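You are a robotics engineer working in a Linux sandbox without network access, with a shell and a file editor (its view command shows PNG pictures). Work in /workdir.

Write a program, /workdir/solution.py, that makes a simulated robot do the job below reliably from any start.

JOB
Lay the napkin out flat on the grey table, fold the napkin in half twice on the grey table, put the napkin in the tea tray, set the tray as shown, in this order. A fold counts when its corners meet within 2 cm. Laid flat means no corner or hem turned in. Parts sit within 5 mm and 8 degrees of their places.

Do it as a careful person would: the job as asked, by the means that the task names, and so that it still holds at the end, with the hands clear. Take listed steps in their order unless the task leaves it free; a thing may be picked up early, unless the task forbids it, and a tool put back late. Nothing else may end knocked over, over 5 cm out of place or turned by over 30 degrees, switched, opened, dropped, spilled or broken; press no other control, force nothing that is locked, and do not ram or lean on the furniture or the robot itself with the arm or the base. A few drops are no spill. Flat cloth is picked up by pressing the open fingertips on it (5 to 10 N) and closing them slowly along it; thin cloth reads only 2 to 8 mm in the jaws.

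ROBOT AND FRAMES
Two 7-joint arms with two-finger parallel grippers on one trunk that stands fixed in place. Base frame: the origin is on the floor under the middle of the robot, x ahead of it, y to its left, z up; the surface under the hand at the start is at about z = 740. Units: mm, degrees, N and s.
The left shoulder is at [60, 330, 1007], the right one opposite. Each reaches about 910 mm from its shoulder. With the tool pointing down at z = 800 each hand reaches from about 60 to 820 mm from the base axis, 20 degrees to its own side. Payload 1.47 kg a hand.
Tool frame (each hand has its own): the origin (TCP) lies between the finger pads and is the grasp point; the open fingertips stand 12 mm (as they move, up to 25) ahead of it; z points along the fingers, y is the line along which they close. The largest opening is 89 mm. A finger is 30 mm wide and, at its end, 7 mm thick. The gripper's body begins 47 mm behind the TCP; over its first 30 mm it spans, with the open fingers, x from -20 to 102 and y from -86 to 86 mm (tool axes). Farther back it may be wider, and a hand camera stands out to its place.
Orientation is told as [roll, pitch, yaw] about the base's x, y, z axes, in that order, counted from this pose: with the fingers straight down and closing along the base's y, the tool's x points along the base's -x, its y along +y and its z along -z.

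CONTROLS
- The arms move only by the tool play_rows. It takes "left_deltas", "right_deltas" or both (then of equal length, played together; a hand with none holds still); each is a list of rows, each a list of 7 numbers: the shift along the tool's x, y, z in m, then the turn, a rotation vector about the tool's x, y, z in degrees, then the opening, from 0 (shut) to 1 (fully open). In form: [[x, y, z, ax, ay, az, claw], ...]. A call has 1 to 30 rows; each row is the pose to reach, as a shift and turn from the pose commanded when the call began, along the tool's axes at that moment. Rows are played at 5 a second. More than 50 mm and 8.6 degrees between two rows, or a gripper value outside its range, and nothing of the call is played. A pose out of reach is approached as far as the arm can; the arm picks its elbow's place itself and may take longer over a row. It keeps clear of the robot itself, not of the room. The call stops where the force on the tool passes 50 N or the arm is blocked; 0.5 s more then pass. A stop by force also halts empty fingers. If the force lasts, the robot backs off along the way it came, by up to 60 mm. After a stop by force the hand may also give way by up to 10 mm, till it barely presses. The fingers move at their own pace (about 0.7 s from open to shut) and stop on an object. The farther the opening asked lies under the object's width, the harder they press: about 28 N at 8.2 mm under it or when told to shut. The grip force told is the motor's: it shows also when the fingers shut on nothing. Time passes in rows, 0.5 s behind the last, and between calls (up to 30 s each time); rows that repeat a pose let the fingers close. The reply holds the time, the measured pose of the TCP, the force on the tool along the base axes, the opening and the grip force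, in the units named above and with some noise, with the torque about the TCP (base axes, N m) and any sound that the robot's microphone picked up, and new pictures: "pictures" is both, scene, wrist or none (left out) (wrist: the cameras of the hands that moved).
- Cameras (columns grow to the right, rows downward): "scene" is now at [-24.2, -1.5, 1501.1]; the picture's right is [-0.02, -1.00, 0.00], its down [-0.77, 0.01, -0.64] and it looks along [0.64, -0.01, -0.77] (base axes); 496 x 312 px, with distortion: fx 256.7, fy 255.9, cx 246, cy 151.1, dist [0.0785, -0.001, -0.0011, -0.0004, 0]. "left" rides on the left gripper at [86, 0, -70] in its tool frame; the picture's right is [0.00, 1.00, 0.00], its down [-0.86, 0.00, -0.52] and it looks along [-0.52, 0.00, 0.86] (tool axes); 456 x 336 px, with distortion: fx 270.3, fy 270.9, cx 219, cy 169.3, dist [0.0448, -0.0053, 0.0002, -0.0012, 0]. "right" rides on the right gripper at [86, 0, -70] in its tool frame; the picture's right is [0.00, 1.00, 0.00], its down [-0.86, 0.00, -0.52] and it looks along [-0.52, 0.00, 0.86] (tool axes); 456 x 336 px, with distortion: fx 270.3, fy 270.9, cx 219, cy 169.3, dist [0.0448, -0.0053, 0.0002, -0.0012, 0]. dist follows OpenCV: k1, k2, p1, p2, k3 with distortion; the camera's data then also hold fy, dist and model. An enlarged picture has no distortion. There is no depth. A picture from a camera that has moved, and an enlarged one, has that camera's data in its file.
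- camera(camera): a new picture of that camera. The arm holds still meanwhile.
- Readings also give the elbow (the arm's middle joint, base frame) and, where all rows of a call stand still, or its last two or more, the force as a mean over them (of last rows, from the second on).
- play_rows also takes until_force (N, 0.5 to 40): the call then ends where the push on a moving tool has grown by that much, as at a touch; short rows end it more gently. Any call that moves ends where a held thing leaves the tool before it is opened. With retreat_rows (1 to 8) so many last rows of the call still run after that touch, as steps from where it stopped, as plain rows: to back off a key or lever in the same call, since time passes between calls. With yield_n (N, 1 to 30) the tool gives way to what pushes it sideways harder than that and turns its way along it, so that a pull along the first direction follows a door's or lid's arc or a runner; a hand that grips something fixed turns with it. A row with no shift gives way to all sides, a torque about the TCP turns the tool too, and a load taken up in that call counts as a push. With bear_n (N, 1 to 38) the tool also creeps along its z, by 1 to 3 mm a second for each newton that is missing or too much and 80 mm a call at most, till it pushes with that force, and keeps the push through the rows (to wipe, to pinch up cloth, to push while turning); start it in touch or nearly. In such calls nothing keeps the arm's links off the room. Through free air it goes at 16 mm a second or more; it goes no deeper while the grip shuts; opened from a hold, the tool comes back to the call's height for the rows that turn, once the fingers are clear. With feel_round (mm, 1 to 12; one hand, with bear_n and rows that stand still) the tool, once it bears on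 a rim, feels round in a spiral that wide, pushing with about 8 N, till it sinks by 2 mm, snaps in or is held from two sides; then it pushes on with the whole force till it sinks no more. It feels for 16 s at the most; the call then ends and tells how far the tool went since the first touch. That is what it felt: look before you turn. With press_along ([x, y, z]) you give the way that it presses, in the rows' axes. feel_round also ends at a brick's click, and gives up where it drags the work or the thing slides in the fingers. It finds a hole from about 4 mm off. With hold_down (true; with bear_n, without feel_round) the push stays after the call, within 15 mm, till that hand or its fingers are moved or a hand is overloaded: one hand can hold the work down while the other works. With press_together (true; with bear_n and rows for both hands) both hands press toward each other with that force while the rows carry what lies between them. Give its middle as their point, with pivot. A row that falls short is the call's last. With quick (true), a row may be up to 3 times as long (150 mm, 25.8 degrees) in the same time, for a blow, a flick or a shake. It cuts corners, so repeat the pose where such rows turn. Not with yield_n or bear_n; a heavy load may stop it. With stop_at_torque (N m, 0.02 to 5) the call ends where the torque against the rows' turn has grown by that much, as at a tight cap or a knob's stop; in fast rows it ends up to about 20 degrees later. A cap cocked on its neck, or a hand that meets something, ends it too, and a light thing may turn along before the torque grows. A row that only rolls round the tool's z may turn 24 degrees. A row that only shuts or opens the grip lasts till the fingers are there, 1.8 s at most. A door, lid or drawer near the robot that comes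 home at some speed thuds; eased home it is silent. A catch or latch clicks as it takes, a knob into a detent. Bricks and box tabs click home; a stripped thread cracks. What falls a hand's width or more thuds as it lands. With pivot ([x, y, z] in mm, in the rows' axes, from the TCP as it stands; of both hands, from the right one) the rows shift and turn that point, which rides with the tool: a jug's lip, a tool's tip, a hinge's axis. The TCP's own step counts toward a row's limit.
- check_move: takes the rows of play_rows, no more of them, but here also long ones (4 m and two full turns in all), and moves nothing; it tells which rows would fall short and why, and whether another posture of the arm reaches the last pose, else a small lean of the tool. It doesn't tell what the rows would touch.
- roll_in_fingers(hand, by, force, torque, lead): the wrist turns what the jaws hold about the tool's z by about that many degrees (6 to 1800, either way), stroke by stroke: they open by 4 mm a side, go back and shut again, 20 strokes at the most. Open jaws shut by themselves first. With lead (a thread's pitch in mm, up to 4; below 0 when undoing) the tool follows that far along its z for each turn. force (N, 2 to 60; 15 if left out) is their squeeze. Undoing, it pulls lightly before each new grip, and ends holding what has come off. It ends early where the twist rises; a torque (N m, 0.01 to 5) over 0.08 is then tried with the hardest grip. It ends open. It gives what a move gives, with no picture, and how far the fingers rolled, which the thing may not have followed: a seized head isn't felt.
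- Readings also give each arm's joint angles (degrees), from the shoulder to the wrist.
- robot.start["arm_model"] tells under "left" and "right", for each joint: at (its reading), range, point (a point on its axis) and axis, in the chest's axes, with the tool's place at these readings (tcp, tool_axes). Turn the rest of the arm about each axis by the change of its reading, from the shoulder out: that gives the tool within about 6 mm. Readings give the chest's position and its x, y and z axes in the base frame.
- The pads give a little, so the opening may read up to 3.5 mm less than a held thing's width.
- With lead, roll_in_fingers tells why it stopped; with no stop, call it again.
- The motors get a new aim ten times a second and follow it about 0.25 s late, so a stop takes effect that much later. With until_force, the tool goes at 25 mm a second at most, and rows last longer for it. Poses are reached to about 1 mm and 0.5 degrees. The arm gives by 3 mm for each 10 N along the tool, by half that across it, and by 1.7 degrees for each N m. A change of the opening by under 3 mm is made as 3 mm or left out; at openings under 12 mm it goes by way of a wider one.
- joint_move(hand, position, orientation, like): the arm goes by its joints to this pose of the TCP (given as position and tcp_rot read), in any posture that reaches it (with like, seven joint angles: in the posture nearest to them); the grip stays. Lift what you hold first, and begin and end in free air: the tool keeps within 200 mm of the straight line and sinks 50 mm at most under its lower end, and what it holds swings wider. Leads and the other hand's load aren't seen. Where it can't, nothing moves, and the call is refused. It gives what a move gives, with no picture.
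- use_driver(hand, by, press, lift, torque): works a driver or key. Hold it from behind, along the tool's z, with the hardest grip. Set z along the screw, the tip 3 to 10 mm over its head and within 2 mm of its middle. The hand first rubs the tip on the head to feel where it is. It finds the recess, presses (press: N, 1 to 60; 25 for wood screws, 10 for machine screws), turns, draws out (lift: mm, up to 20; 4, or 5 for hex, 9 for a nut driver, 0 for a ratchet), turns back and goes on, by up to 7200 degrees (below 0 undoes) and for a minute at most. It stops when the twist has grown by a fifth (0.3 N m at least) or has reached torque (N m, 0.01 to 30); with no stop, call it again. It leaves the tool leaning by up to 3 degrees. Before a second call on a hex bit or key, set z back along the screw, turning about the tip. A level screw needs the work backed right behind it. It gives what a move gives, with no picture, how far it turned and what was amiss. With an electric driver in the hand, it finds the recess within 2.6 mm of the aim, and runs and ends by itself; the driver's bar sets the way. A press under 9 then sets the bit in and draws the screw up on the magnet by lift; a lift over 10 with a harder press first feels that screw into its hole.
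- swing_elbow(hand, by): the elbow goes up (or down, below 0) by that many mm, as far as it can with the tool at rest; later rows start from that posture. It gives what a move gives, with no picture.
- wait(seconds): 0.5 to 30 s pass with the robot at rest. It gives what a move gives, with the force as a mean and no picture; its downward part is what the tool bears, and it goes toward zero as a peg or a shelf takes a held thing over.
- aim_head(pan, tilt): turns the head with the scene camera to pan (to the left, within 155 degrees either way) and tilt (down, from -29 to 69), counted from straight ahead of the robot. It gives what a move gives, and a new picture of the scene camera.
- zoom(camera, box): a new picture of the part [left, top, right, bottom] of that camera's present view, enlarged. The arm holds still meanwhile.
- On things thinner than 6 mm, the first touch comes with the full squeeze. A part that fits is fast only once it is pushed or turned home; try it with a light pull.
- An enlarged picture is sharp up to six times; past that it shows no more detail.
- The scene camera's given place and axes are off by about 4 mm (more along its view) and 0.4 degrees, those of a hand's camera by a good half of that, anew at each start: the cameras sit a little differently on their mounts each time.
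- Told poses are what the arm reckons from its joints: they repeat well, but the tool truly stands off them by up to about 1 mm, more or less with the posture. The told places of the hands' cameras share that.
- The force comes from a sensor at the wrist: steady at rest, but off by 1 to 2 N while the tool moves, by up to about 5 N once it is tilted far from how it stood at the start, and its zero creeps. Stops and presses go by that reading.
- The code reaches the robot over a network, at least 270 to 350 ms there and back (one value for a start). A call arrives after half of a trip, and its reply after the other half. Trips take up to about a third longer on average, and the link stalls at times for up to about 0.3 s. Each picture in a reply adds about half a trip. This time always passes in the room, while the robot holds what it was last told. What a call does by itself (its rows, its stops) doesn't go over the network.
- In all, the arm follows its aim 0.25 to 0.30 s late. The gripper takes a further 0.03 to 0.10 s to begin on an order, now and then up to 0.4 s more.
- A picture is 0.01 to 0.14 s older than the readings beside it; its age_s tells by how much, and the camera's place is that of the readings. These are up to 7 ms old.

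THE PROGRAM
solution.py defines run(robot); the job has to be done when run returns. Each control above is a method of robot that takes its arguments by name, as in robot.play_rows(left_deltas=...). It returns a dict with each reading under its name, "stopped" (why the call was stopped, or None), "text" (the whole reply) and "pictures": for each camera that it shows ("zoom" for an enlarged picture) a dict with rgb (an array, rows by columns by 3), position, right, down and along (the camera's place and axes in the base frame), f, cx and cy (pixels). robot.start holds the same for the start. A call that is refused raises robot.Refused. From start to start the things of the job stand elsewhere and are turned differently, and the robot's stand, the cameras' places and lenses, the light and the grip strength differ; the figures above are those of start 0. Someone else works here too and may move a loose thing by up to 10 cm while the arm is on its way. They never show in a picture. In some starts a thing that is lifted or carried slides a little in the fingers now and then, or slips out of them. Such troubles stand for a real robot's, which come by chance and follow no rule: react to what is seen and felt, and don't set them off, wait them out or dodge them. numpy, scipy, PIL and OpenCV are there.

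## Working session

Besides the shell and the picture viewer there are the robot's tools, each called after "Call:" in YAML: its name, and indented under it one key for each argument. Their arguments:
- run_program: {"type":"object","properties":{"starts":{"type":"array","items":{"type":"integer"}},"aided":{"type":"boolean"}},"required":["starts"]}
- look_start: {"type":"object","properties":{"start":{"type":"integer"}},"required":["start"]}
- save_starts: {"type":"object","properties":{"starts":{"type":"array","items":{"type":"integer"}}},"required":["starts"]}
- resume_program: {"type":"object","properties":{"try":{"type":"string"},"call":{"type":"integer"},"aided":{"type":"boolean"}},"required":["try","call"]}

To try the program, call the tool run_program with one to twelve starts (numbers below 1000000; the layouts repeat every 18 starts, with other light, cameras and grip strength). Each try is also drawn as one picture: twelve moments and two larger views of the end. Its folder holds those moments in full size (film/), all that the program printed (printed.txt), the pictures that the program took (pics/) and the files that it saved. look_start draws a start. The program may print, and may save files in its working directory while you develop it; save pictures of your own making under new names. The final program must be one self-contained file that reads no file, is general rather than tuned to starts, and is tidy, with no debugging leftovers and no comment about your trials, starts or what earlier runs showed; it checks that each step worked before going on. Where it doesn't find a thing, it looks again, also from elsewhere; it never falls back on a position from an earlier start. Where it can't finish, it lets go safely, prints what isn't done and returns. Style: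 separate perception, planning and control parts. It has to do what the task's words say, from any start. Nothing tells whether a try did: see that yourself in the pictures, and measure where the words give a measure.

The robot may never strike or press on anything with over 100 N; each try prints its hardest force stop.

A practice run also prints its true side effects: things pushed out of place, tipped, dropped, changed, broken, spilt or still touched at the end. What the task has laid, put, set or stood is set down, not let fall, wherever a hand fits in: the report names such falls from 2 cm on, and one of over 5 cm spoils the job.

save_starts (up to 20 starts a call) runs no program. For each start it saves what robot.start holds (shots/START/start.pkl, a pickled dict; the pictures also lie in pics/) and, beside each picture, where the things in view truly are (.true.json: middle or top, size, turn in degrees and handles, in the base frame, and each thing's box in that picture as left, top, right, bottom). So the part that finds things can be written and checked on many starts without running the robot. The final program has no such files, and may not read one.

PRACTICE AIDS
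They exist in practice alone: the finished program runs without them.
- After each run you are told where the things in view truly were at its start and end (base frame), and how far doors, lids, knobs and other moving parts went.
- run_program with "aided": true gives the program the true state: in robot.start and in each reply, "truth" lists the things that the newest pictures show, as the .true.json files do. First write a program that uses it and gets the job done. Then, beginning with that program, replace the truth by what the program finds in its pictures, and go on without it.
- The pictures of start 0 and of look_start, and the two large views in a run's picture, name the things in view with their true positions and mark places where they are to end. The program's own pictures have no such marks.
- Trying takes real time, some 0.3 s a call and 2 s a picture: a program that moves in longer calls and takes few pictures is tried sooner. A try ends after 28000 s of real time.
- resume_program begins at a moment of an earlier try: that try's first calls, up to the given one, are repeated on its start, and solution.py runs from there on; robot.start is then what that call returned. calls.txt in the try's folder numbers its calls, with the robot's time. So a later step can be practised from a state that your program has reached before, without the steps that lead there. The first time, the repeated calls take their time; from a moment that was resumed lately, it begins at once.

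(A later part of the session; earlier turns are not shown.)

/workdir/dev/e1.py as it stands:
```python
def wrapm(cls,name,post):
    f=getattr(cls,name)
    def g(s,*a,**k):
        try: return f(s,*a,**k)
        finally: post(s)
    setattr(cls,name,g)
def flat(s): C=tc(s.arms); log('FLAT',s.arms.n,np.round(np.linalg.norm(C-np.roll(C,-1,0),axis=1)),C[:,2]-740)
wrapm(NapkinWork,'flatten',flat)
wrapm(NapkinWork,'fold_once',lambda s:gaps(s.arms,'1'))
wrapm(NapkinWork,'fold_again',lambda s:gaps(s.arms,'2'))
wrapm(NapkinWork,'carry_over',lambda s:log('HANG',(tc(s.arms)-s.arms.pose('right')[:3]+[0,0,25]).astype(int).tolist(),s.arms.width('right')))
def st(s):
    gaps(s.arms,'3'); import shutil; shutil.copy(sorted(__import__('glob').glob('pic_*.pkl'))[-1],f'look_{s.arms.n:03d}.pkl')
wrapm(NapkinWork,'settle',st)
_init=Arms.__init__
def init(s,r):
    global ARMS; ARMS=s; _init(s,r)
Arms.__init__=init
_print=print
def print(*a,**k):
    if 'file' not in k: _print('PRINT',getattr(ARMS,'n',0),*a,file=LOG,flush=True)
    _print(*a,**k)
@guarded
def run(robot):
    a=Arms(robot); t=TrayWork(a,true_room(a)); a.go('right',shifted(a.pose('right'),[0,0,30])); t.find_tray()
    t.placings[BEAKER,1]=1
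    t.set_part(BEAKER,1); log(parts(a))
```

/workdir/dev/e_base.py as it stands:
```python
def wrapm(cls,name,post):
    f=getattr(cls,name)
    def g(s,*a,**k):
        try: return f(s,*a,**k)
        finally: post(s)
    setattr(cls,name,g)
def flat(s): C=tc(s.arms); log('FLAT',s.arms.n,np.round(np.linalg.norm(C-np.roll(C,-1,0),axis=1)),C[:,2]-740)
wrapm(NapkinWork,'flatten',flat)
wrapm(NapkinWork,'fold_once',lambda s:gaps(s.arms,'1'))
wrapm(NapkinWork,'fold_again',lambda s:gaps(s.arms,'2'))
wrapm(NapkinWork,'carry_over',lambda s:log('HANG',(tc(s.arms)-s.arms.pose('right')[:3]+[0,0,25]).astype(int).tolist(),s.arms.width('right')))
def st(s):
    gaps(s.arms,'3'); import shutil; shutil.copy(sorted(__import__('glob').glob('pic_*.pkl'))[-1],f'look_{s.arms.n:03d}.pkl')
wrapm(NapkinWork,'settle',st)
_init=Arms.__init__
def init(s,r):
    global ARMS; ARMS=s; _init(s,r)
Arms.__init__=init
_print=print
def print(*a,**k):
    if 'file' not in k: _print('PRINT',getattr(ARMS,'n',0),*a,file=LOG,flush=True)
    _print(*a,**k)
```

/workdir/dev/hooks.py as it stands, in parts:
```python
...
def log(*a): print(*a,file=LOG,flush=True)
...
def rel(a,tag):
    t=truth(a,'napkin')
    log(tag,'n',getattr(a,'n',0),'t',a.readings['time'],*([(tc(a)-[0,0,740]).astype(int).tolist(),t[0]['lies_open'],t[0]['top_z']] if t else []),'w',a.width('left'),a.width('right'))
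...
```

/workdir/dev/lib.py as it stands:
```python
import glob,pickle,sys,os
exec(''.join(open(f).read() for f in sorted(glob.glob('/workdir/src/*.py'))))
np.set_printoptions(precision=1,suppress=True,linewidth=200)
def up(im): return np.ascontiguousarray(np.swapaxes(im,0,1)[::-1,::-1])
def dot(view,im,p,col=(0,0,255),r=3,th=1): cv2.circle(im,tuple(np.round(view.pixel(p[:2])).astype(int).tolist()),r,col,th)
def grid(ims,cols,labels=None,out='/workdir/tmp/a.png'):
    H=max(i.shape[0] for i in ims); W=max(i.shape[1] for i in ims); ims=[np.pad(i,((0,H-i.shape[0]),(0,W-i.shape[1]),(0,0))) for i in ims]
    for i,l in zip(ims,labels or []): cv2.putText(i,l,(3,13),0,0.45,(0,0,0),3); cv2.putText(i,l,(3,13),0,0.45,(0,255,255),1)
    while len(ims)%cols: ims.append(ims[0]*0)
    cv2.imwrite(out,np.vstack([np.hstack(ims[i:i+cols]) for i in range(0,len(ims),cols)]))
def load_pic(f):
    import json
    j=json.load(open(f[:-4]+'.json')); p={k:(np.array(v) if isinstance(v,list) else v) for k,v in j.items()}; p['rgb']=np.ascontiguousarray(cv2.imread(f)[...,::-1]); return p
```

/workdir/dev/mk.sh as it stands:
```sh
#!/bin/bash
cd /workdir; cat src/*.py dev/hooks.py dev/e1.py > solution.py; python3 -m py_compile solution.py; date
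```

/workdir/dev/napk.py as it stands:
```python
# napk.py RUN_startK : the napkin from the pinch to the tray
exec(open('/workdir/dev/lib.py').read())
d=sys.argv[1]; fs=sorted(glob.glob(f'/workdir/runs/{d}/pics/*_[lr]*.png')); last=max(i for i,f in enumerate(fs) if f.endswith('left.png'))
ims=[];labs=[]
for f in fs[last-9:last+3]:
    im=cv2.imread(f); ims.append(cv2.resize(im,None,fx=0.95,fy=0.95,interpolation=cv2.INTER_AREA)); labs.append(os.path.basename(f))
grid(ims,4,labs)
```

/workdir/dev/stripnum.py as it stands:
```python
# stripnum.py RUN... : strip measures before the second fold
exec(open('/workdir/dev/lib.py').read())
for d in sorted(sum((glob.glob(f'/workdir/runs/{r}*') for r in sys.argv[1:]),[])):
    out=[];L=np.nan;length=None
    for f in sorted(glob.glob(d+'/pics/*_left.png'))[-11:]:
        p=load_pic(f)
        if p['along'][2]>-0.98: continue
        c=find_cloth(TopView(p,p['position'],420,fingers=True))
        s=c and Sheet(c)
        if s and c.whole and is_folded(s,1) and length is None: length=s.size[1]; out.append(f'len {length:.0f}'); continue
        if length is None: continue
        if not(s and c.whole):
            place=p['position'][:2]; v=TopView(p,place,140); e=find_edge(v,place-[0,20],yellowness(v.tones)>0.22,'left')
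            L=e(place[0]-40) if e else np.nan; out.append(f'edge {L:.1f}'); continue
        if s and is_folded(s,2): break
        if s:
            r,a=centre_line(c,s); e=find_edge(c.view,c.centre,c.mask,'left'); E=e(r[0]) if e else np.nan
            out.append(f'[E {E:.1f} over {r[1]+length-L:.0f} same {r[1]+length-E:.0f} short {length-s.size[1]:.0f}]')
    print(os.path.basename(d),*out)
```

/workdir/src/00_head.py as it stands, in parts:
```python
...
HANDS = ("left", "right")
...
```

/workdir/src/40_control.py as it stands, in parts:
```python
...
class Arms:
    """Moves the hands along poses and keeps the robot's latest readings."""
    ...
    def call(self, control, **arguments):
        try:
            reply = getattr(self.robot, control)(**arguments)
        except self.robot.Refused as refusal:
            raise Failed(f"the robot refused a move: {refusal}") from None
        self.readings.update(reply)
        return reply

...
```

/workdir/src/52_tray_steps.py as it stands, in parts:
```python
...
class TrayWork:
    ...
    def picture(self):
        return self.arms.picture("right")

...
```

Call:
run_program:
  starts: [396,397,398,399,400,401,402,403,404,405,406,407]

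```text
start 396: the program ran to its end; ended at 586 s after 254 calls; force stops 0; side effects: none; picture: runs/094_start396/film.png
truly, at the start (base frame, mm): napkin middle [649.0, 396.0, 759.0], its own corners [[604.0, 395.0, 742.0], [635.0, 484.0, 752.0], [712.0, 349.0, 785.0], [630.0, 299.0, 741.0]], 28% lying open; grey table top [750.0, -35.0, 740.0], turned 90.0 degrees; tea tray top [669.0, -277.0, 745.0], turned -94.0 degrees; tea tray middle [672.0, -228.0, 749.0], turned -94.0 degrees; red saucer middle [492.0, -37.0, 756.0], turned -118.0 degrees; green tea beaker middle [492.0, -218.0, 774.0], turned -90.0 degrees; red saucer middle [492.0, -146.0, 756.0], turned -90.0 degrees; green tea beaker middle [492.0, -286.0, 774.0], turned -90.0 degrees; copper tea caddy middle [492.0, -354.0, 779.0], turned -90.0 degrees; cup board middle [492.0, -210.0, 744.0], turned -90.0 degrees
truly, at the end (base frame, mm): napkin middle [669.0, -266.0, 748.0], its own corners [[737.0, -340.0, 746.0], [739.0, -329.0, 746.0], [733.0, -339.0, 748.0], [737.0, -344.0, 747.0]], 26% lying open; grey table top [750.0, -35.0, 740.0], turned 90.0 degrees; tea tray top [669.0, -277.0, 745.0], turned -94.0 degrees; tea tray middle [672.0, -228.0, 749.0], turned -94.0 degrees; red saucer middle [607.0, -117.0, 752.0], turned 144.0 degrees; green tea beaker middle [751.0, -127.0, 779.0], turned -158.0 degrees; red saucer middle [751.0, -126.0, 752.0], turned -176.0 degrees; green tea beaker middle [607.0, -117.0, 779.0], turned -158.0 degrees; copper tea caddy middle [679.0, -120.0, 775.0], turned -91.0 degrees; cup board middle [492.0, -210.0, 744.0], turned -90.0 degrees
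truly, parts that move: green mailer left front ear turns from 90 (shut) to 0 (open) degrees: -0 at the start, -0 to -0 on the way, -0 at the end
Done: the napkin lies folded in the tray, and the tray is set.

start 397: the program ran to its end; ended at 779 s after 345 calls; force stops 0; side effects: none; picture: runs/094_start397/film.png
truly, at the start (base frame, mm): napkin middle [562.0, 254.0, 758.0], its own corners [[488.0, 255.0, 741.0], [553.0, 337.0, 747.0], [694.0, 296.0, 741.0], [535.0, 155.0, 741.0]], 33% lying open; grey table top [700.0, -185.0, 740.0], turned 90.0 degrees; tea tray top [642.0, -423.0, 745.0], turned -92.0 degrees; tea tray middle [644.0, -373.0, 749.0], turned -92.0 degrees; red saucer middle [443.0, -207.0, 756.0], turned -89.0 degrees; green tea beaker middle [446.0, -355.0, 774.0], turned -89.0 degrees; red saucer middle [445.0, -283.0, 756.0], turned -89.0 degrees; green tea beaker middle [447.0, -423.0, 774.0], turned -89.0 degrees; copper tea caddy middle [456.0, -546.0, 774.0], turned 178.0 degrees; cup board middle [446.0, -347.0, 744.0], turned -89.0 degrees
truly, at the end (base frame, mm): napkin middle [636.0, -413.0, 747.0], its own corners [[705.0, -487.0, 747.0], [703.0, -480.0, 746.0], [710.0, -481.0, 747.0], [706.0, -486.0, 747.0]], 27% lying open; grey table top [700.0, -185.0, 740.0], turned 90.0 degrees; tea tray top [642.0, -423.0, 745.0], turned -92.0 degrees; tea tray middle [644.0, -373.0, 749.0], turned -92.0 degrees; red saucer middle [574.0, -262.0, 752.0], turned -178.0 degrees; green tea beaker middle [720.0, -268.0, 779.0], turned -28.0 degrees; red saucer middle [720.0, -268.0, 752.0], turned -178.0 degrees; green tea beaker middle [574.0, -262.0, 779.0], turned -78.0 degrees; copper tea caddy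 middle [648.0, -265.0, 775.0], turned -94.0 degrees; cup board middle [447.0, -347.0, 744.0], turned -89.0 degrees
Done: the napkin lies folded in the tray, and the tray is set.

start 398: the program ran to its end; ended at 571 s after 249 calls; force stops 0; side effects: none; picture: runs/094_start398/film.png
truly, at the start (base frame, mm): napkin middle [491.0, 306.0, 759.0], its own corners [[437.0, 329.0, 741.0], [508.0, 400.0, 746.0], [609.0, 294.0, 745.0], [447.0, 232.0, 743.0]], 34% lying open; grey table top [650.0, -185.0, 740.0], turned 90.0 degrees; tea tray top [599.0, -429.0, 745.0], turned -93.0 degrees; tea tray middle [602.0, -379.0, 749.0], turned -93.0 degrees; red saucer middle [407.0, -182.0, 755.0], turned -28.0 degrees; green tea beaker middle [392.0, -368.0, 774.0], turned -90.0 degrees; red saucer middle [392.0, -296.0, 756.0], turned -90.0 degrees; green tea beaker middle [401.0, -592.0, 765.0], turned -126.0 degrees; copper tea caddy middle [392.0, -504.0, 779.0], turned -90.0 degrees
truly, at the end (base frame, mm): napkin middle [595.0, -421.0, 747.0], its own corners [[660.0, -497.0, 750.0], [659.0, -491.0, 746.0], [666.0, -491.0, 752.0], [662.0, -496.0, 752.0]], 26% lying open; grey table top [650.0, -185.0, 740.0], turned 90.0 degrees; tea tray top [599.0, -429.0, 745.0], turned -93.0 degrees; tea tray middle [602.0, -379.0, 749.0], turned -93.0 degrees; red saucer middle [680.0, -275.0, 752.0], turned -103.0 degrees; green tea beaker middle [680.0, -273.0, 779.0], turned -26.0 degrees; red saucer middle [534.0, -266.0, 752.0], turned -177.0 degrees; green tea beaker middle [534.0, -266.0, 779.0], turned -92.0 degrees; copper tea caddy middle [609.0, -270.0, 775.0], turned -66.0 degrees; cup board middle [388.0, -360.0, 744.0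], turned -89.0 degrees
Done: the napkin lies folded in the tray, and the tray is set.

start 399: the program ran to its end; ended at 575 s after 254 calls; force stops 0; side effects: none; picture: runs/094_start399/film.png
truly, at the start (base frame, mm): napkin middle [423.0, 373.0, 759.0], its own corners [[384.0, 388.0, 741.0], [456.0, 447.0, 746.0], [547.0, 358.0, 755.0], [359.0, 281.0, 741.0]], 33% lying open; grey table top [600.0, -85.0, 740.0], turned 90.0 degrees; tea tray top [528.0, -315.0, 745.0], turned -90.0 degrees; tea tray middle [528.0, -265.0, 749.0], turned -90.0 degrees; red saucer middle [530.0, -32.0, 747.0], turned -64.0 degrees; green tea beaker middle [342.0, -268.0, 774.0], turned -90.0 degrees; red saucer middle [342.0, -196.0, 756.0], turned -90.0 degrees; green tea beaker middle [360.0, -370.0, 774.0], turned 72.0 degrees; copper tea caddy middle [386.0, -475.0, 770.0], turned 126.0 degrees; cup board middle [342.0, -260.0, 744.0], turned -90.0 degrees; tea tray leaflet middle [793.0, 39.0, 873.0], turned -94.0 degrees
truly, at the end (base frame, mm): napkin middle [521.0, -303.0, 747.0], its own corners [[590.0, -377.0, 747.0], [589.0, -370.0, 746.0], [593.0, -372.0, 748.0], [589.0, -376.0, 748.0]], 26% lying open; grey table top [600.0, -85.0, 740.0], turned 90.0 degrees; tea tray top [528.0, -315.0, 745.0], turned -90.0 degrees; tea tray middle [528.0, -265.0, 749.0], turned -90.0 degrees; red saucer middle [601.0, -158.0, 752.0], turned -97.0 degrees; green tea beaker middle [600.0, -158.0, 779.0], turned -2.0 degrees; red saucer middle [455.0, -157.0, 752.0], turned -175.0 degrees; green tea beaker middle [454.0, -157.0, 779.0], turned 80.0 degrees; copper tea caddy middle [529.0, -158.0, 775.0], turned 151.0 degrees; cup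 board middle [342.0, -260.0, 744.0], turned -90.0 degrees
Done: the napkin lies folded in the tray, and the tray is set.

start 400: the program ran to its end; ended at 617 s after 275 calls; force stops 0; side effects: none; picture: runs/094_start400/film.png
truly, at the start (base frame, mm): napkin middle [588.0, 355.0, 759.0], its own corners [[508.0, 356.0, 741.0], [582.0, 435.0, 751.0], [721.0, 398.0, 741.0], [540.0, 274.0, 742.0]], 32% lying open; grey table top [700.0, -85.0, 740.0], turned 90.0 degrees; tea tray top [625.0, -358.0, 745.0], turned -88.0 degrees; tea tray middle [624.0, -308.0, 749.0], turned -88.0 degrees; red saucer middle [458.0, -86.0, 756.0], turned -73.0 degrees; green tea beaker middle [442.0, -268.0, 774.0], turned -90.0 degrees; red saucer middle [442.0, -196.0, 756.0], turned -90.0 degrees; green tea beaker middle [442.0, -336.0, 774.0], turned -90.0 degrees; copper tea caddy middle [442.0, -404.0, 779.0], turned -90.0 degrees; cup board middle [442.0, -260.0, 744.0], turned -90.0 degrees
truly, at the end (base frame, mm): napkin middle [625.0, -341.0, 747.0], its own corners [[697.0, -411.0, 746.0], [698.0, -402.0, 746.0], [698.0, -406.0, 748.0], [699.0, -411.0, 747.0]], 27% lying open; grey table top [700.0, -85.0, 740.0], turned 90.0 degrees; tea tray top [625.0, -358.0, 745.0], turned -88.0 degrees; tea tray middle [624.0, -308.0, 749.0], turned -88.0 degrees; red saucer middle [548.0, -202.0, 752.0], turned -133.0 degrees; green tea beaker middle [693.0, -196.0, 779.0], turned -156.0 degrees; red saucer middle [693.0, -198.0, 752.0], turned -178.0 degrees; green tea beaker middle [547.0, -201.0, 779.0], turned -26.0 degrees; copper tea caddy middle [620.0, -200.0, 775.0], turned -76.0 degrees; cup board middle [438.0, -261.0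, 744.0], turned -89.0 degrees
Done: the napkin lies folded in the tray, and the tray is set.

start 401: the program ran to its end; ended at 524 s after 233 calls; force stops 0; side effects: none; picture: runs/094_start401/film.png
truly, at the start (base frame, mm): napkin middle [630.0, 164.0, 759.0], its own corners [[588.0, 214.0, 750.0], [688.0, 228.0, 746.0], [744.0, 111.0, 741.0], [573.0, 102.0, 743.0]], 33% lying open; grey table top [750.0, -235.0, 740.0], turned 90.0 degrees; tea tray top [684.0, -475.0, 745.0], turned -91.0 degrees; tea tray middle [685.0, -425.0, 749.0], turned -91.0 degrees; red saucer middle [502.0, -143.0, 747.0], turned -31.0 degrees; green tea beaker middle [492.0, -418.0, 774.0], turned -90.0 degrees; red saucer middle [492.0, -346.0, 756.0], turned -90.0 degrees; green tea beaker middle [503.0, -503.0, 774.0], turned -147.0 degrees; copper tea caddy middle [510.0, -636.0, 770.0], turned 136.0 degrees; cup board middle [492.0, -410.0, 744.0], turned -90.0 degrees
truly, at the end (base frame, mm): napkin middle [684.0, -462.0, 747.0], its own corners [[759.0, -530.0, 748.0], [757.0, -520.0, 746.0], [762.0, -524.0, 748.0], [756.0, -529.0, 748.0]], 27% lying open; grey table top [750.0, -235.0, 740.0], turned 90.0 degrees; tea tray top [684.0, -475.0, 745.0], turned -91.0 degrees; tea tray middle [685.0, -425.0, 749.0], turned -91.0 degrees; red saucer middle [615.0, -316.0, 752.0], turned -55.0 degrees; green tea beaker middle [762.0, -319.0, 779.0], turned -50.0 degrees; green tea beaker middle [613.0, -317.0, 779.0], turned -128.0 degrees; copper tea caddy middle [687.0, -318.0, 775.0], turned 169.0 degrees; cup board middle [493.0, -410.0, 744.0], turned -90.0 degrees
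Done: the napkin lies folded in the tray, and the tray is set.

start 402: the program ran to its end; ended at 567 s after 259 calls; force stops 0; side effects: none; picture: runs/094_start402/film.png
truly, at the start (base frame, mm): napkin middle [536.0, 261.0, 757.0], its own corners [[479.0, 323.0, 750.0], [558.0, 343.0, 752.0], [664.0, 244.0, 741.0], [463.0, 182.0, 741.0]], 34% lying open; grey table top [650.0, -185.0, 740.0], turned 90.0 degrees; tea tray top [582.0, -463.0, 745.0], turned -85.0 degrees; tea tray middle [578.0, -413.0, 749.0], turned -85.0 degrees; red saucer middle [392.0, -220.0, 756.0], turned -90.0 degrees; green tea beaker middle [392.0, -368.0, 774.0], turned -90.0 degrees; red saucer middle [392.0, -296.0, 756.0], turned -90.0 degrees; green tea beaker middle [392.0, -436.0, 774.0], turned -90.0 degrees; copper tea caddy middle [395.0, -589.0, 770.0], turned 39.0 degrees; cup board middle [392.0, -360.0, 744.0], turned -90.0 degrees
truly, at the end (base frame, mm): napkin middle [574.0, -452.0, 747.0], its own corners [[649.0, -519.0, 748.0], [648.0, -511.0, 746.0], [654.0, -513.0, 749.0], [647.0, -517.0, 749.0]], 27% lying open; grey table top [650.0, -185.0, 740.0], turned 90.0 degrees; tea tray top [582.0, -463.0, 745.0], turned -85.0 degrees; tea tray middle [578.0, -413.0, 749.0], turned -85.0 degrees; red saucer middle [495.0, -311.0, 752.0], turned -174.0 degrees; green tea beaker middle [640.0, -299.0, 779.0], turned -22.0 degrees; red saucer middle [640.0, -299.0, 752.0], turned -171.0 degrees; green tea beaker middle [493.0, -311.0, 779.0], turned -68.0 degrees; copper tea caddy middle [568.0, -306.0, 775.0], turned 81.0 degrees; cup board middle [392.0, -360.0, 744.0], turned -90.0 degrees
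Trying again: the beaker is not in the fingers.
Done: the napkin lies folded in the tray, and the tray is set.

start 403: the program ran to its end; ended at 736 s after 314 calls; force stops 0; side effects: none; picture: runs/094_start403/film.png
truly, at the start (base frame, mm): napkin middle [511.0, 256.0, 761.0], its own corners [[458.0, 283.0, 741.0], [546.0, 337.0, 746.0], [605.0, 231.0, 767.0], [462.0, 174.0, 742.0]], 33% lying open; grey table top [650.0, -235.0, 740.0], turned 90.0 degrees; tea tray top [607.0, -469.0, 745.0], turned -90.0 degrees; tea tray middle [607.0, -419.0, 749.0], turned -90.0 degrees; red saucer middle [392.0, -270.0, 756.0], turned -90.0 degrees; green tea beaker middle [415.0, -419.0, 774.0], turned -19.0 degrees; red saucer middle [392.0, -346.0, 756.0], turned -90.0 degrees; green tea beaker middle [417.0, -639.0, 765.0], turned -41.0 degrees; copper tea caddy middle [469.0, -495.0, 771.0], turned 71.0 degrees; cup board middle [392.0, -410.0, 744.0], turned -90.0 degrees
truly, at the end (base frame, mm): napkin middle [606.0, -461.0, 747.0], its own corners [[672.0, -533.0, 746.0], [673.0, -530.0, 746.0], [678.0, -528.0, 754.0], [675.0, -534.0, 753.0]], 27% lying open; grey table top [650.0, -235.0, 740.0], turned 90.0 degrees; tea tray top [607.0, -469.0, 745.0], turned -90.0 degrees; tea tray middle [607.0, -419.0, 749.0], turned -90.0 degrees; red saucer middle [533.0, -311.0, 752.0], turned 180.0 degrees; green tea beaker middle [680.0, -311.0, 779.0], turned -5.0 degrees; red saucer middle [680.0, -311.0, 752.0], turned 172.0 degrees; green tea beaker middle [533.0, -309.0, 779.0], turned 0.0 degrees; copper tea caddy middle [608.0, -311.0, 775.0], turned 44.0 degrees; cup board middle [393.0, -410.0, 744.0], turned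 -90.0 degrees
Done: the napkin lies folded in the tray, and the tray is set.

start 404: the program ran to its end; ended at 756 s after 327 calls; force stops 0; side effects: none; picture: runs/094_start404/film.png
truly, at the start (base frame, mm): napkin middle [606.0, 389.0, 758.0], its own corners [[557.0, 414.0, 741.0], [623.0, 482.0, 755.0], [736.0, 383.0, 741.0], [553.0, 331.0, 741.0]], 33% lying open; grey table top [800.0, -85.0, 740.0], turned 90.0 degrees; tea tray top [740.0, -330.0, 745.0], turned -95.0 degrees; tea tray middle [744.0, -280.0, 749.0], turned -95.0 degrees; red saucer middle [606.0, -27.0, 747.0], turned 66.0 degrees; green tea beaker middle [542.0, -281.0, 774.0], turned -89.0 degrees; red saucer middle [542.0, -209.0, 756.0], turned -89.0 degrees; green tea beaker middle [543.0, -349.0, 774.0], turned -89.0 degrees; copper tea caddy middle [557.0, -503.0, 762.0], turned -177.0 degrees; cup board middle [542.0, -273.0, 744.0], turned -89.0 degrees
truly, at the end (base frame, mm): napkin middle [742.0, -320.0, 747.0], its own corners [[816.0, -387.0, 746.0], [816.0, -380.0, 746.0], [820.0, -381.0, 751.0], [818.0, -386.0, 746.0]], 27% lying open; grey table top [800.0, -85.0, 740.0], turned 90.0 degrees; tea tray top [740.0, -330.0, 745.0], turned -95.0 degrees; tea tray middle [744.0, -280.0, 749.0], turned -95.0 degrees; green tea beaker middle [826.0, -181.0, 779.0], turned -160.0 degrees; red saucer middle [680.0, -168.0, 752.0], turned -177.0 degrees; green tea beaker middle [679.0, -168.0, 779.0], turned -92.0 degrees; copper tea caddy middle [755.0, -173.0, 775.0], turned -148.0 degrees; cup board middle [543.0, -273.0, 744.0], turned -89.0 degrees
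truly, parts that move: green mailer left front ear turns from 90 (shut) to 0 (open) degrees: -0 at the start, -0 to -0 on the way, -0 at the end
Trying again: the saucer is not in the fingers.
Trying again: what was held has slipped out.
Done: the napkin lies folded in the tray, and the tray is set.

start 405: the program ran to its end; ended at 633 s after 271 calls; force stops 0; side effects: none; picture: runs/094_start405/film.png
truly, at the start (base frame, mm): napkin middle [492.0, 276.0, 756.0], its own corners [[419.0, 277.0, 741.0], [498.0, 358.0, 748.0], [640.0, 265.0, 741.0], [499.0, 182.0, 743.0]], 33% lying open; grey table top [600.0, -185.0, 740.0], turned 90.0 degrees; tea tray top [536.0, -421.0, 745.0], turned -93.0 degrees; tea tray middle [538.0, -371.0, 749.0], turned -93.0 degrees; red saucer middle [341.0, -187.0, 756.0], turned -21.0 degrees; green tea beaker middle [342.0, -368.0, 774.0], turned -90.0 degrees; red saucer middle [342.0, -296.0, 756.0], turned -90.0 degrees; green tea beaker middle [342.0, -436.0, 774.0], turned -90.0 degrees; copper tea caddy middle [391.0, -586.0, 770.0], turned 116.0 degrees; tea tray leaflet middle [795.0, -124.0, 873.0], turned -89.0 degrees; cup board middle [342.0, -360.0, 744.0], turned -90.0 degrees
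truly, at the end (base frame, mm): napkin middle [529.0, -406.0, 747.0], its own corners [[594.0, -484.0, 750.0], [600.0, -470.0, 746.0], [588.0, -478.0, 761.0], [586.0, -475.0, 749.0]], 26% lying open; grey table top [600.0, -185.0, 740.0], turned 90.0 degrees; tea tray top [536.0, -421.0, 745.0], turned -93.0 degrees; tea tray middle [538.0, -371.0, 749.0], turned -93.0 degrees; red saucer middle [469.0, -260.0, 752.0], turned -111.0 degrees; green tea beaker middle [613.0, -268.0, 779.0], turned -25.0 degrees; red saucer middle [615.0, -267.0, 752.0], turned -179.0 degrees; green tea beaker middle [469.0, -260.0, 779.0], turned -72.0 degrees; copper tea caddy middle [543.0, -264.0, 775.0], turned 151.0 degrees; cup board middle [342.0, -360.0, 744.0], turned -90.0 degrees
Trying again: the right hand has missed the napkin.
Done: the napkin lies folded in the tray, and the tray is set.

start 406: the program ran to its end; ended at 832 s after 373 calls; force stops 0; side effects: none; picture: runs/094_start406/film.png
truly, at the start (base frame, mm): napkin middle [531.0, 195.0, 758.0], its own corners [[509.0, 224.0, 741.0], [587.0, 261.0, 759.0], [638.0, 106.0, 741.0], [457.0, 156.0, 742.0]], 34% lying open; grey table top [650.0, -235.0, 740.0], turned 90.0 degrees; tea tray top [604.0, -490.0, 745.0], turned -90.0 degrees; tea tray middle [605.0, -440.0, 749.0], turned -90.0 degrees; red saucer middle [407.0, -214.0, 752.0], turned 100.0 degrees; green tea beaker middle [392.0, -418.0, 774.0], turned -90.0 degrees; red saucer middle [392.0, -346.0, 756.0], turned -90.0 degrees; green tea beaker middle [415.0, -486.0, 774.0], turned -94.0 degrees; copper tea caddy middle [430.0, -632.0, 770.0], turned -152.0 degrees; cup board middle [392.0, -410.0, 744.0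], turned -90.0 degrees
truly, at the end (base frame, mm): napkin middle [606.0, -484.0, 747.0], its own corners [[676.0, -555.0, 746.0], [677.0, -551.0, 746.0], [681.0, -547.0, 755.0], [678.0, -553.0, 756.0]], 26% lying open; grey table top [650.0, -235.0, 740.0], turned 90.0 degrees; tea tray top [604.0, -490.0, 745.0], turned -90.0 degrees; tea tray middle [605.0, -440.0, 749.0], turned -90.0 degrees; red saucer middle [534.0, -332.0, 752.0], turned 83.0 degrees; green tea beaker middle [678.0, -334.0, 779.0], turned -47.0 degrees; red saucer middle [679.0, -333.0, 752.0], turned 2.0 degrees; green tea beaker middle [533.0, -332.0, 779.0], turned -75.0 degrees; copper tea caddy middle [606.0, -333.0, 775.0], turned -35.0 degrees; cup board middle [395.0, -410.0, 744.0], turned -91.0 degrees
Trying again: the saucer is not in the fingers.
Trying again: what was held has slipped out.
Trying again: what was held has slipped out.
Trying again: what was held has slipped out.
Done: the napkin lies folded in the tray, and the tray is set.

start 407: the program ran to its end; ended at 577 s after 258 calls; force stops 0; side effects: none; picture: runs/094_start407/film.png
truly, at the start (base frame, mm): napkin middle [587.0, 320.0, 757.0], its own corners [[526.0, 352.0, 740.0], [611.0, 405.0, 748.0], [722.0, 299.0, 741.0], [541.0, 239.0, 743.0]], 35% lying open; grey table top [700.0, -135.0, 740.0], turned 90.0 degrees; tea tray top [645.0, -408.0, 745.0], turned -95.0 degrees; tea tray middle [649.0, -358.0, 749.0], turned -95.0 degrees; red saucer middle [524.0, -80.0, 747.0], turned 177.0 degrees; green tea beaker middle [442.0, -318.0, 774.0], turned -90.0 degrees; red saucer middle [442.0, -246.0, 756.0], turned -90.0 degrees; green tea beaker middle [442.0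, -386.0, 774.0], turned -90.0 degrees; copper tea caddy middle [442.0, -454.0, 779.0], turned -90.0 degrees; cup board middle [442.0, -310.0, 744.0], turned -90.0 degrees
truly, at the end (base frame, mm): napkin middle [647.0, -400.0, 747.0], its own corners [[710.0, -479.0, 748.0], [712.0, -470.0, 746.0], [711.0, -472.0, 749.0], [708.0, -480.0, 749.0]], 27% lying open; grey table top [700.0, -135.0, 740.0], turned 90.0 degrees; tea tray top [645.0, -408.0, 745.0], turned -95.0 degrees; tea tray middle [649.0, -358.0, 749.0], turned -95.0 degrees; green tea beaker middle [731.0, -256.0, 779.0], turned -36.0 degrees; red saucer middle [586.0, -245.0, 752.0], turned 172.0 degrees; green tea beaker middle [586.0, -244.0, 779.0], turned -36.0 degrees; copper tea caddy middle [659.0, -251.0, 775.0], turned -77.0 degrees; cup board middle [443.0, -310.0, 744.0], turned -90.0 degrees
Done: the napkin lies folded in the tray, and the tray is set.
```

```bash
cd /workdir && cp solution.py tmp/solution_094.py; python3 dev/napk.py 094_start405; grep -n -v play_rows runs/094_start405/calls.txt | sed -n 38,75p | cut -d: -f2 | tr '\n' ';'; python3 dev/stripnum.py 094_
```

```text
80 190.4 s joint_move;87 212.8 s joint_move;89 214.6 s camera;91 218.9 s joint_move;92 219.3 s camera;94 224.0 s joint_move;95 224.4 s camera;99 235.0 s joint_move;101 236.8 s camera;102 240.8 s joint_move;109 260.3 s joint_move;113 282.2 s joint_move;118 298.9 s joint_move;120 301.5 s joint_move;121 303.1 s joint_move;122 303.5 s camera;123 306.0 s joint_move;124 306.4 s camera;126 311.8 s joint_move;127 312.2 s camera;129 317.5 s joint_move;130 317.9 s camera;134 331.6 s joint_move;136 333.4 s camera;137 337.4 s joint_move;144 357.7 s joint_move;150 384.5 s camera;156 401.7 s camera;157 405.8 s joint_move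;158 406.2 s camera;160 409.8 s camera;162 413.8 s camera;163 417.4 s joint_move;164 417.7 s camera;165 419.5 s joint_move;166 419.8 s camera;168 423.3 s camera;170 427.4 s camera;094_start396 len 295 edge 564.9 [E nan over 21 same nan short 4]
094_start397 len 295 edge 413.9 [E nan over 21 same nan short 4]
094_start398 len 294 edge 416.1 [E 416.5 over 21 same 21 short 2]
094_start399 len 293 edge 515.1 [E nan over 19 same nan short -1]
094_start400 len 293 edge 514.3 [E nan over 22 same nan short 7]
094_start401 len 294 edge 361.5 [E nan over 20 same nan short 2]
094_start402 len 297 edge 415.1 [E nan over 22 same nan short 5]
094_start403 len 296 [E 366.4 over nan same -16 short -5] [E nan over nan same nan short -1] [E 366.3 over nan same -14 short -4] [E 365.8 over nan same 13 short -4] [E 366.0 over nan same -19 short -6] [E nan over nan same nan short -5]
094_start404 len 294 edge 512.1 [E nan over 21 same nan short 4]
094_start405 len 291 edge 415.3 [E 413.1 over 22 same 24 short 6]
094_start406 len 293 edge 364.5 [E 364.2 over 20 same 21 short 3]
094_start407 len 294 edge 463.8 [E nan over 19 same nan short 2]
```

View /workdir/tmp/a.png

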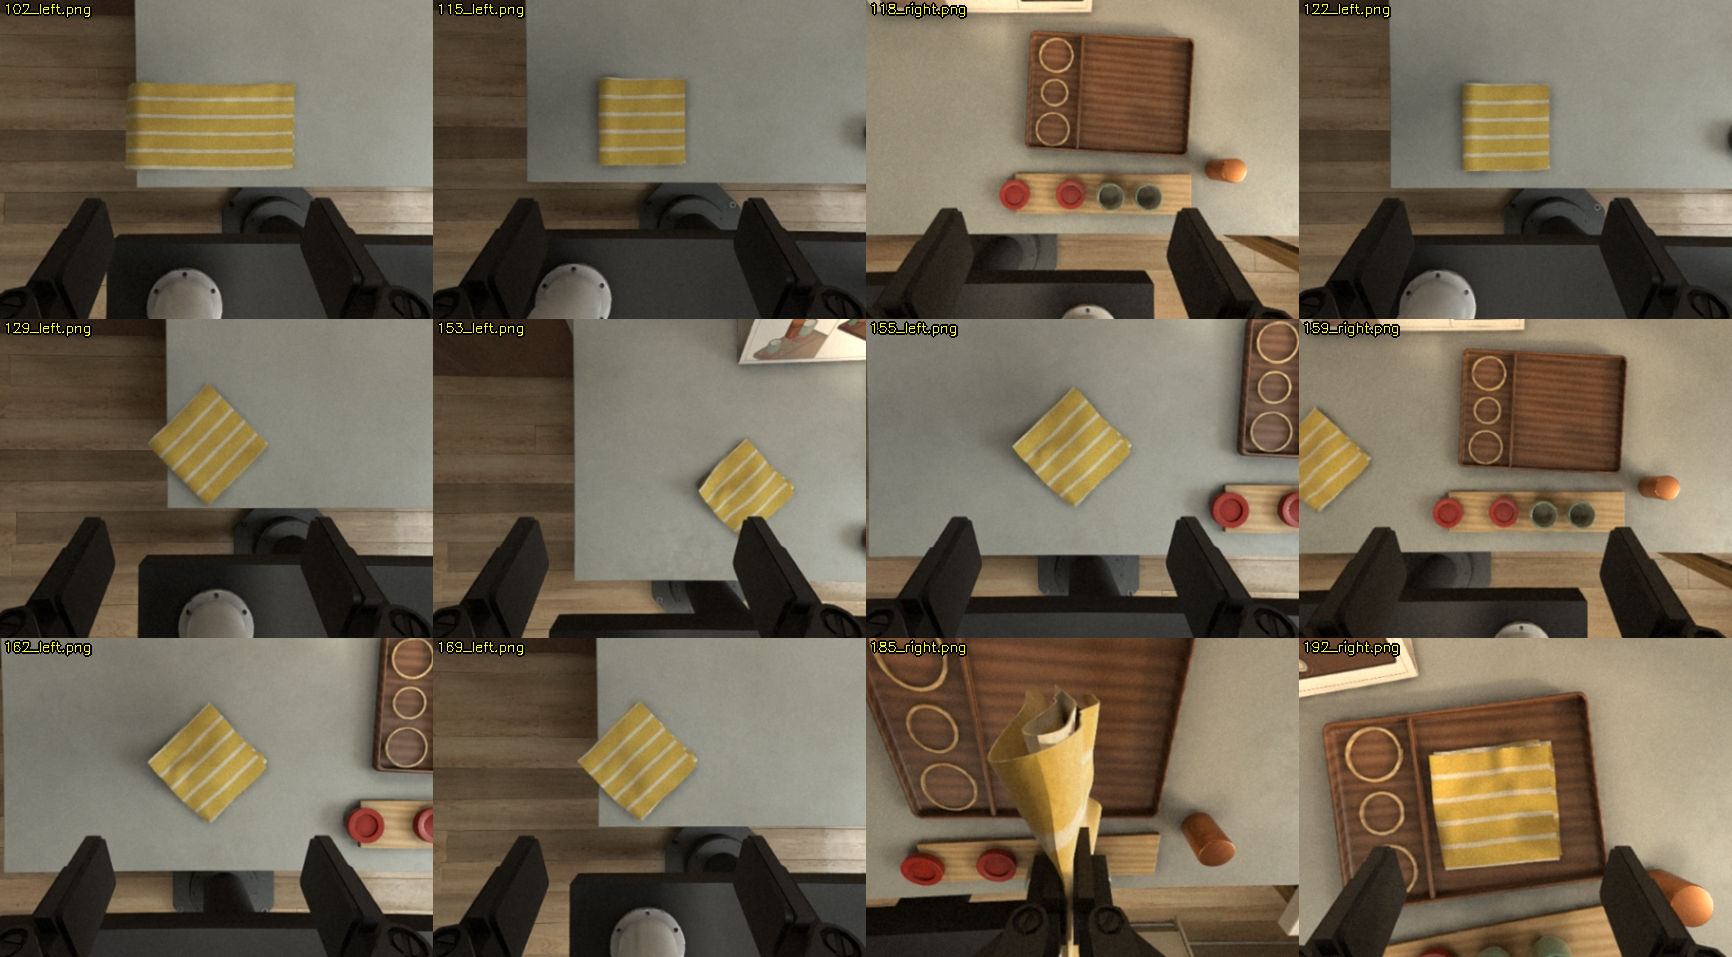

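```bash
cd /workdir && ls runs/094_start405/film runs/094_start403/film | tr '\n' ' '; sed -n 102,120p runs/094_start405/calls.txt | tr '\n' ';'; echo; sed -n 137,150p runs/094_start405/calls.txt | tr '\n' ';'; echo; sed -n 95,175p runs/094_start403/calls.txt | sed 's/play_rows/p/; s/joint_move/J/; s/ s / /' | tr '\n' ';'
```

```text
runs/094_start403/film: 00_0s.png 01_31s.png 02_60s.png 03_99s.png 04_129s.png 05_172s.png 06_221s.png 07_276s.png 08_346s.png 09_496s.png 10_614s.png 11_736s.png  runs/094_start405/film: 00_0s.png 01_26s.png 02_55s.png 03_80s.png 04_109s.png 05_149s.png 06_201s.png 07_251s.png 08_327s.png 09_417s.png 10_520s.png 11_633s.png 102 240.8 s joint_move;103 242.3 s play_rows;104 244.8 s play_rows;105 248.5 s play_rows;106 251.2 s play_rows;107 254.1 s play_rows;108 257.4 s play_rows;109 260.3 s joint_move;110 261.8 s play_rows;111 276.9 s play_rows;112 279.2 s play_rows;113 282.2 s joint_move;114 283.8 s play_rows;115 290.7 s play_rows;116 292.8 s play_rows;117 295.1 s play_rows;118 298.9 s joint_move;119 300.4 s play_rows;120 301.5 s joint_move;
137 337.4 s joint_move;138 339.6 s play_rows;139 342.2 s play_rows;140 345.9 s play_rows;141 348.6 s play_rows;142 351.5 s play_rows;143 354.8 s play_rows;144 357.7 s joint_move;145 359.4 s play_rows;146 374.1 s play_rows;147 377.0 s play_rows;148 379.6 s play_rows;149 384.1 s play_rows;150 384.5 s camera;
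95 225.4 p;96 229.2 p;97 232.0 p;98 233.9 p;99 238.2 p;100 241.0 p;101 242.3 p;102 246.6 J;103 248.1 p;104 248.5 camera;105 252.9 p;106 255.3 p;107 256.6 p;108 258.8 J;109 260.4 p;110 260.8 camera;111 265.4 J;112 266.9 p;113 269.4 p;114 273.1 p;115 275.8 p;116 278.5 p;117 282.7 p;118 285.6 p;119 286.9 p;120 291.2 J;121 292.7 p;122 293.1 camera;123 297.7 p;124 300.0 p;125 302.1 p;126 304.4 J;127 305.9 p;128 306.4 camera;129 311.0 J;130 312.5 p;131 315.1 p;132 318.8 p;133 321.6 p;134 323.5 p;135 327.7 p;136 330.0 p;137 331.4 p;138 335.6 J;139 337.1 p;140 337.5 camera;141 342.1 p;142 344.4 p;143 345.7 p;144 347.9 J;145 349.5 p;146 349.9 camera;147 354.6 J;148 356.1 p;149 358.8 p;150 362.5 p;151 365.3 p;152 371.4 p;153 375.3 p;154 379.3 J;155 380.8 p;156 381.3 camera;157 384.2 p;158 385.8 J;159 386.2 camera;160 388.6 p;161 391.5 J;162 391.9 camera;163 395.2 p;164 398.9 p;165 400.4 p;166 402.7 J;167 404.2 p;168 404.6 camera;169 409.5 J;170 411.0 p;171 413.5 p;172 417.2 p;173 420.4 p;174 423.4 p;175 426.7 p;
```

```bash
cd /workdir && cat > dev/e_peek.py <<'EOF'
@guarded
def run(robot):
    a=Arms(robot); log(robot.start['text'][:1800])
    for k in range(2):
        r=a.call('wait',seconds=0.6); log([r[h+x] for h in HANDS for x in ('_gripper_width','_grip_force')])
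    a.picture('left'); a.picture('right'); a.call('camera',camera='scene'); rel(a,'now')
EOF
cat dev/e_base.py dev/e_peek.py > dev/e1.py; bash dev/mk.sh
```

```text
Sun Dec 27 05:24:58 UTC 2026
```

Call:
resume_program:
  try: "094_start405"
  call: 111
  aided: true

```text
start 405: the program ran to its end; ended at 282 s after 5 calls; force stops 0; side effects: tt cloth is still touched; picture: runs/095_start405/film.png
truly, at the start (base frame, mm): napkin middle [492.0, 276.0, 756.0], its own corners [[419.0, 277.0, 741.0], [498.0, 358.0, 748.0], [640.0, 265.0, 741.0], [499.0, 182.0, 743.0]], 33% lying open; grey table top [600.0, -185.0, 740.0], turned 90.0 degrees; tea tray top [536.0, -421.0, 745.0], turned -93.0 degrees; tea tray middle [538.0, -371.0, 749.0], turned -93.0 degrees; red saucer middle [341.0, -187.0, 756.0], turned -21.0 degrees; green tea beaker middle [342.0, -368.0, 774.0], turned -90.0 degrees; red saucer middle [342.0, -296.0, 756.0], turned -90.0 degrees; green tea beaker middle [342.0, -436.0, 774.0], turned -90.0 degrees; copper tea caddy middle [391.0, -586.0, 770.0], turned 116.0 degrees; tea tray leaflet middle [795.0, -124.0, 873.0], turned -89.0 degrees; cup board middle [342.0, -360.0, 744.0], turned -90.0 degrees
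truly, at the end (base frame, mm): napkin middle [416.0, 72.0, 881.0], its own corners [[420.0, 75.0, 781.0], [432.0, 71.0, 788.0], [410.0, 70.0, 783.0], [414.0, 77.0, 784.0]], 8% lying open; grey table top [600.0, -185.0, 740.0], turned 90.0 degrees; tea tray top [536.0, -421.0, 745.0], turned -93.0 degrees; tea tray middle [538.0, -371.0, 749.0], turned -93.0 degrees; red saucer middle [341.0, -187.0, 756.0], turned -21.0 degrees; green tea beaker middle [342.0, -368.0, 774.0], turned -90.0 degrees; red saucer middle [342.0, -296.0, 756.0], turned -90.0 degrees; green tea beaker middle [342.0, -436.0, 774.0], turned -90.0 degrees; copper tea caddy middle [391.0, -586.0, 770.0], turned 116.0 degrees; tea tray leaflet middle [795.0, -124.0, 873.0], turned -89.0 degrees; cup board middle [342.0, -360.0, 744.0], turned -90.0 degrees
```

Call:
resume_program:
  try: "094_start403"
  call: 115
  aided: true

```text
start 403: the program ran to its end; ended at 281 s after 5 calls; force stops 0; side effects: tt cloth is still touched; picture: runs/096_start403/film.png
truly, at the start (base frame, mm): napkin middle [511.0, 256.0, 761.0], its own corners [[458.0, 283.0, 741.0], [546.0, 337.0, 746.0], [605.0, 231.0, 767.0], [462.0, 174.0, 742.0]], 33% lying open; grey table top [650.0, -235.0, 740.0], turned 90.0 degrees; tea tray top [607.0, -469.0, 745.0], turned -90.0 degrees; tea tray middle [607.0, -419.0, 749.0], turned -90.0 degrees; red saucer middle [392.0, -270.0, 756.0], turned -90.0 degrees; green tea beaker middle [415.0, -419.0, 774.0], turned -19.0 degrees; red saucer middle [392.0, -346.0, 756.0], turned -90.0 degrees; green tea beaker middle [417.0, -639.0, 765.0], turned -41.0 degrees; copper tea caddy middle [469.0, -495.0, 771.0], turned 71.0 degrees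; cup board middle [392.0, -410.0, 744.0], turned -90.0 degrees
truly, at the end (base frame, mm): napkin middle [401.0, 237.0, 741.0], its own corners [[331.0, 379.0, 745.0], [334.0, 390.0, 739.0], [333.0, 93.0, 741.0], [336.0, 87.0, 741.0]], 50% lying open; grey table top [650.0, -235.0, 740.0], turned 90.0 degrees; tea tray top [607.0, -469.0, 745.0], turned -90.0 degrees; tea tray middle [607.0, -419.0, 749.0], turned -90.0 degrees; red saucer middle [392.0, -270.0, 756.0], turned -90.0 degrees; green tea beaker middle [415.0, -419.0, 774.0], turned -19.0 degrees; red saucer middle [392.0, -346.0, 756.0], turned -90.0 degrees; green tea beaker middle [417.0, -639.0, 765.0], turned -41.0 degrees; copper tea caddy middle [469.0, -495.0, 771.0], turned 71.0 degrees; cup board middle [392.0, -410.0, 744.0], turned -90.0 degrees
```

```bash
cd /workdir && cut -c1-400 runs/095_start405/log.txt; echo; grep -i -E "grip|^\[|now" runs/096_start403/log.txt | cut -c1-300
```

```text
time: 276.9
left_position: [416.1, 72.3, 984.0]
left_tcp_rot: [-0.2, 0.0, -90.4]
left_ft_force: [-0.7, -0.6, -0.3]
left_mean force: [-0.34, -0.44, -0.23]
left_torque: [0.05, 0.0, -0.05]
left_gripper_width: 2.9
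left_grip_force: 28.1
left_joint angles: [-114.5, 7.0, 151.6, 120.8, -3.5, 65.6, 128.3]
left_elbow: [87.1, 331.2, 1303.1]
right_position: [416.8, 24.0, 925.0]
right_tcp_rot: [0.0, -44.9, 89.8]
right_ft_force: [1.1, 1.0, 0.8]
right_mean force: [0.82, 0.85, 0.83]
right_torque: [-0.15, 0.08, 0.07]
right_gripper_width: 5.2
right_grip_force: 3.6
right_joint angles: [69.0, -1.4, -34.0, 135.5, 68.2, 37.7, 71.3]
right_elbow: [101.1, -306.1, 1300.9]
right joints allow a turn about the tool's z of: [100.0, -240.0]
chest position: [-0.0, -0.1, 1007.1]
chest axes: [[1.0, 0.0, 0.0], [0.0, 1.0, 0.0], [0.0, 0.0, 1.0]]
head pan, tilt: [-6.8, 56.7]
[2.9, 27.7, 5.2, 4.6]
[2.9, 27.8, 5.2, 3.9]
now n 5 t 279.8 [[420, 75, 41], [432, 71, 48], [410, 70, 43], [414, 77, 44]] 0.08 989.0 w 2.9 5.2

left_gripper_width: 3.0
left_grip_force: 28.1
right_gripper_width: 88.8
right_grip_force: 0.1
[3.0, 27.9, 88.8, 0.0]
[3.0, 28.5, 88.8, 0.1]
now n 5 t 278.8 [[331, 379, 5], [334, 390, -1], [333, 93, 1], [336, 87, 1]] 0.5 750.0 w 3.0 88.8
```

```bash
cd /workdir && python3 - <<'EOF'
exec(open('/workdir/dev/lib.py').read())
ims=[]
for d in ('095_start405','096_start403'):
    fs=sorted(glob.glob(f'/workdir/runs/{d}/pics/*.png'))[-3:]
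    ims+=[cv2.resize(cv2.imread(f),None,fx=1.1,fy=1.1) for f in fs]
grid(ims,3)
EOF
```

```text
(no output)
```

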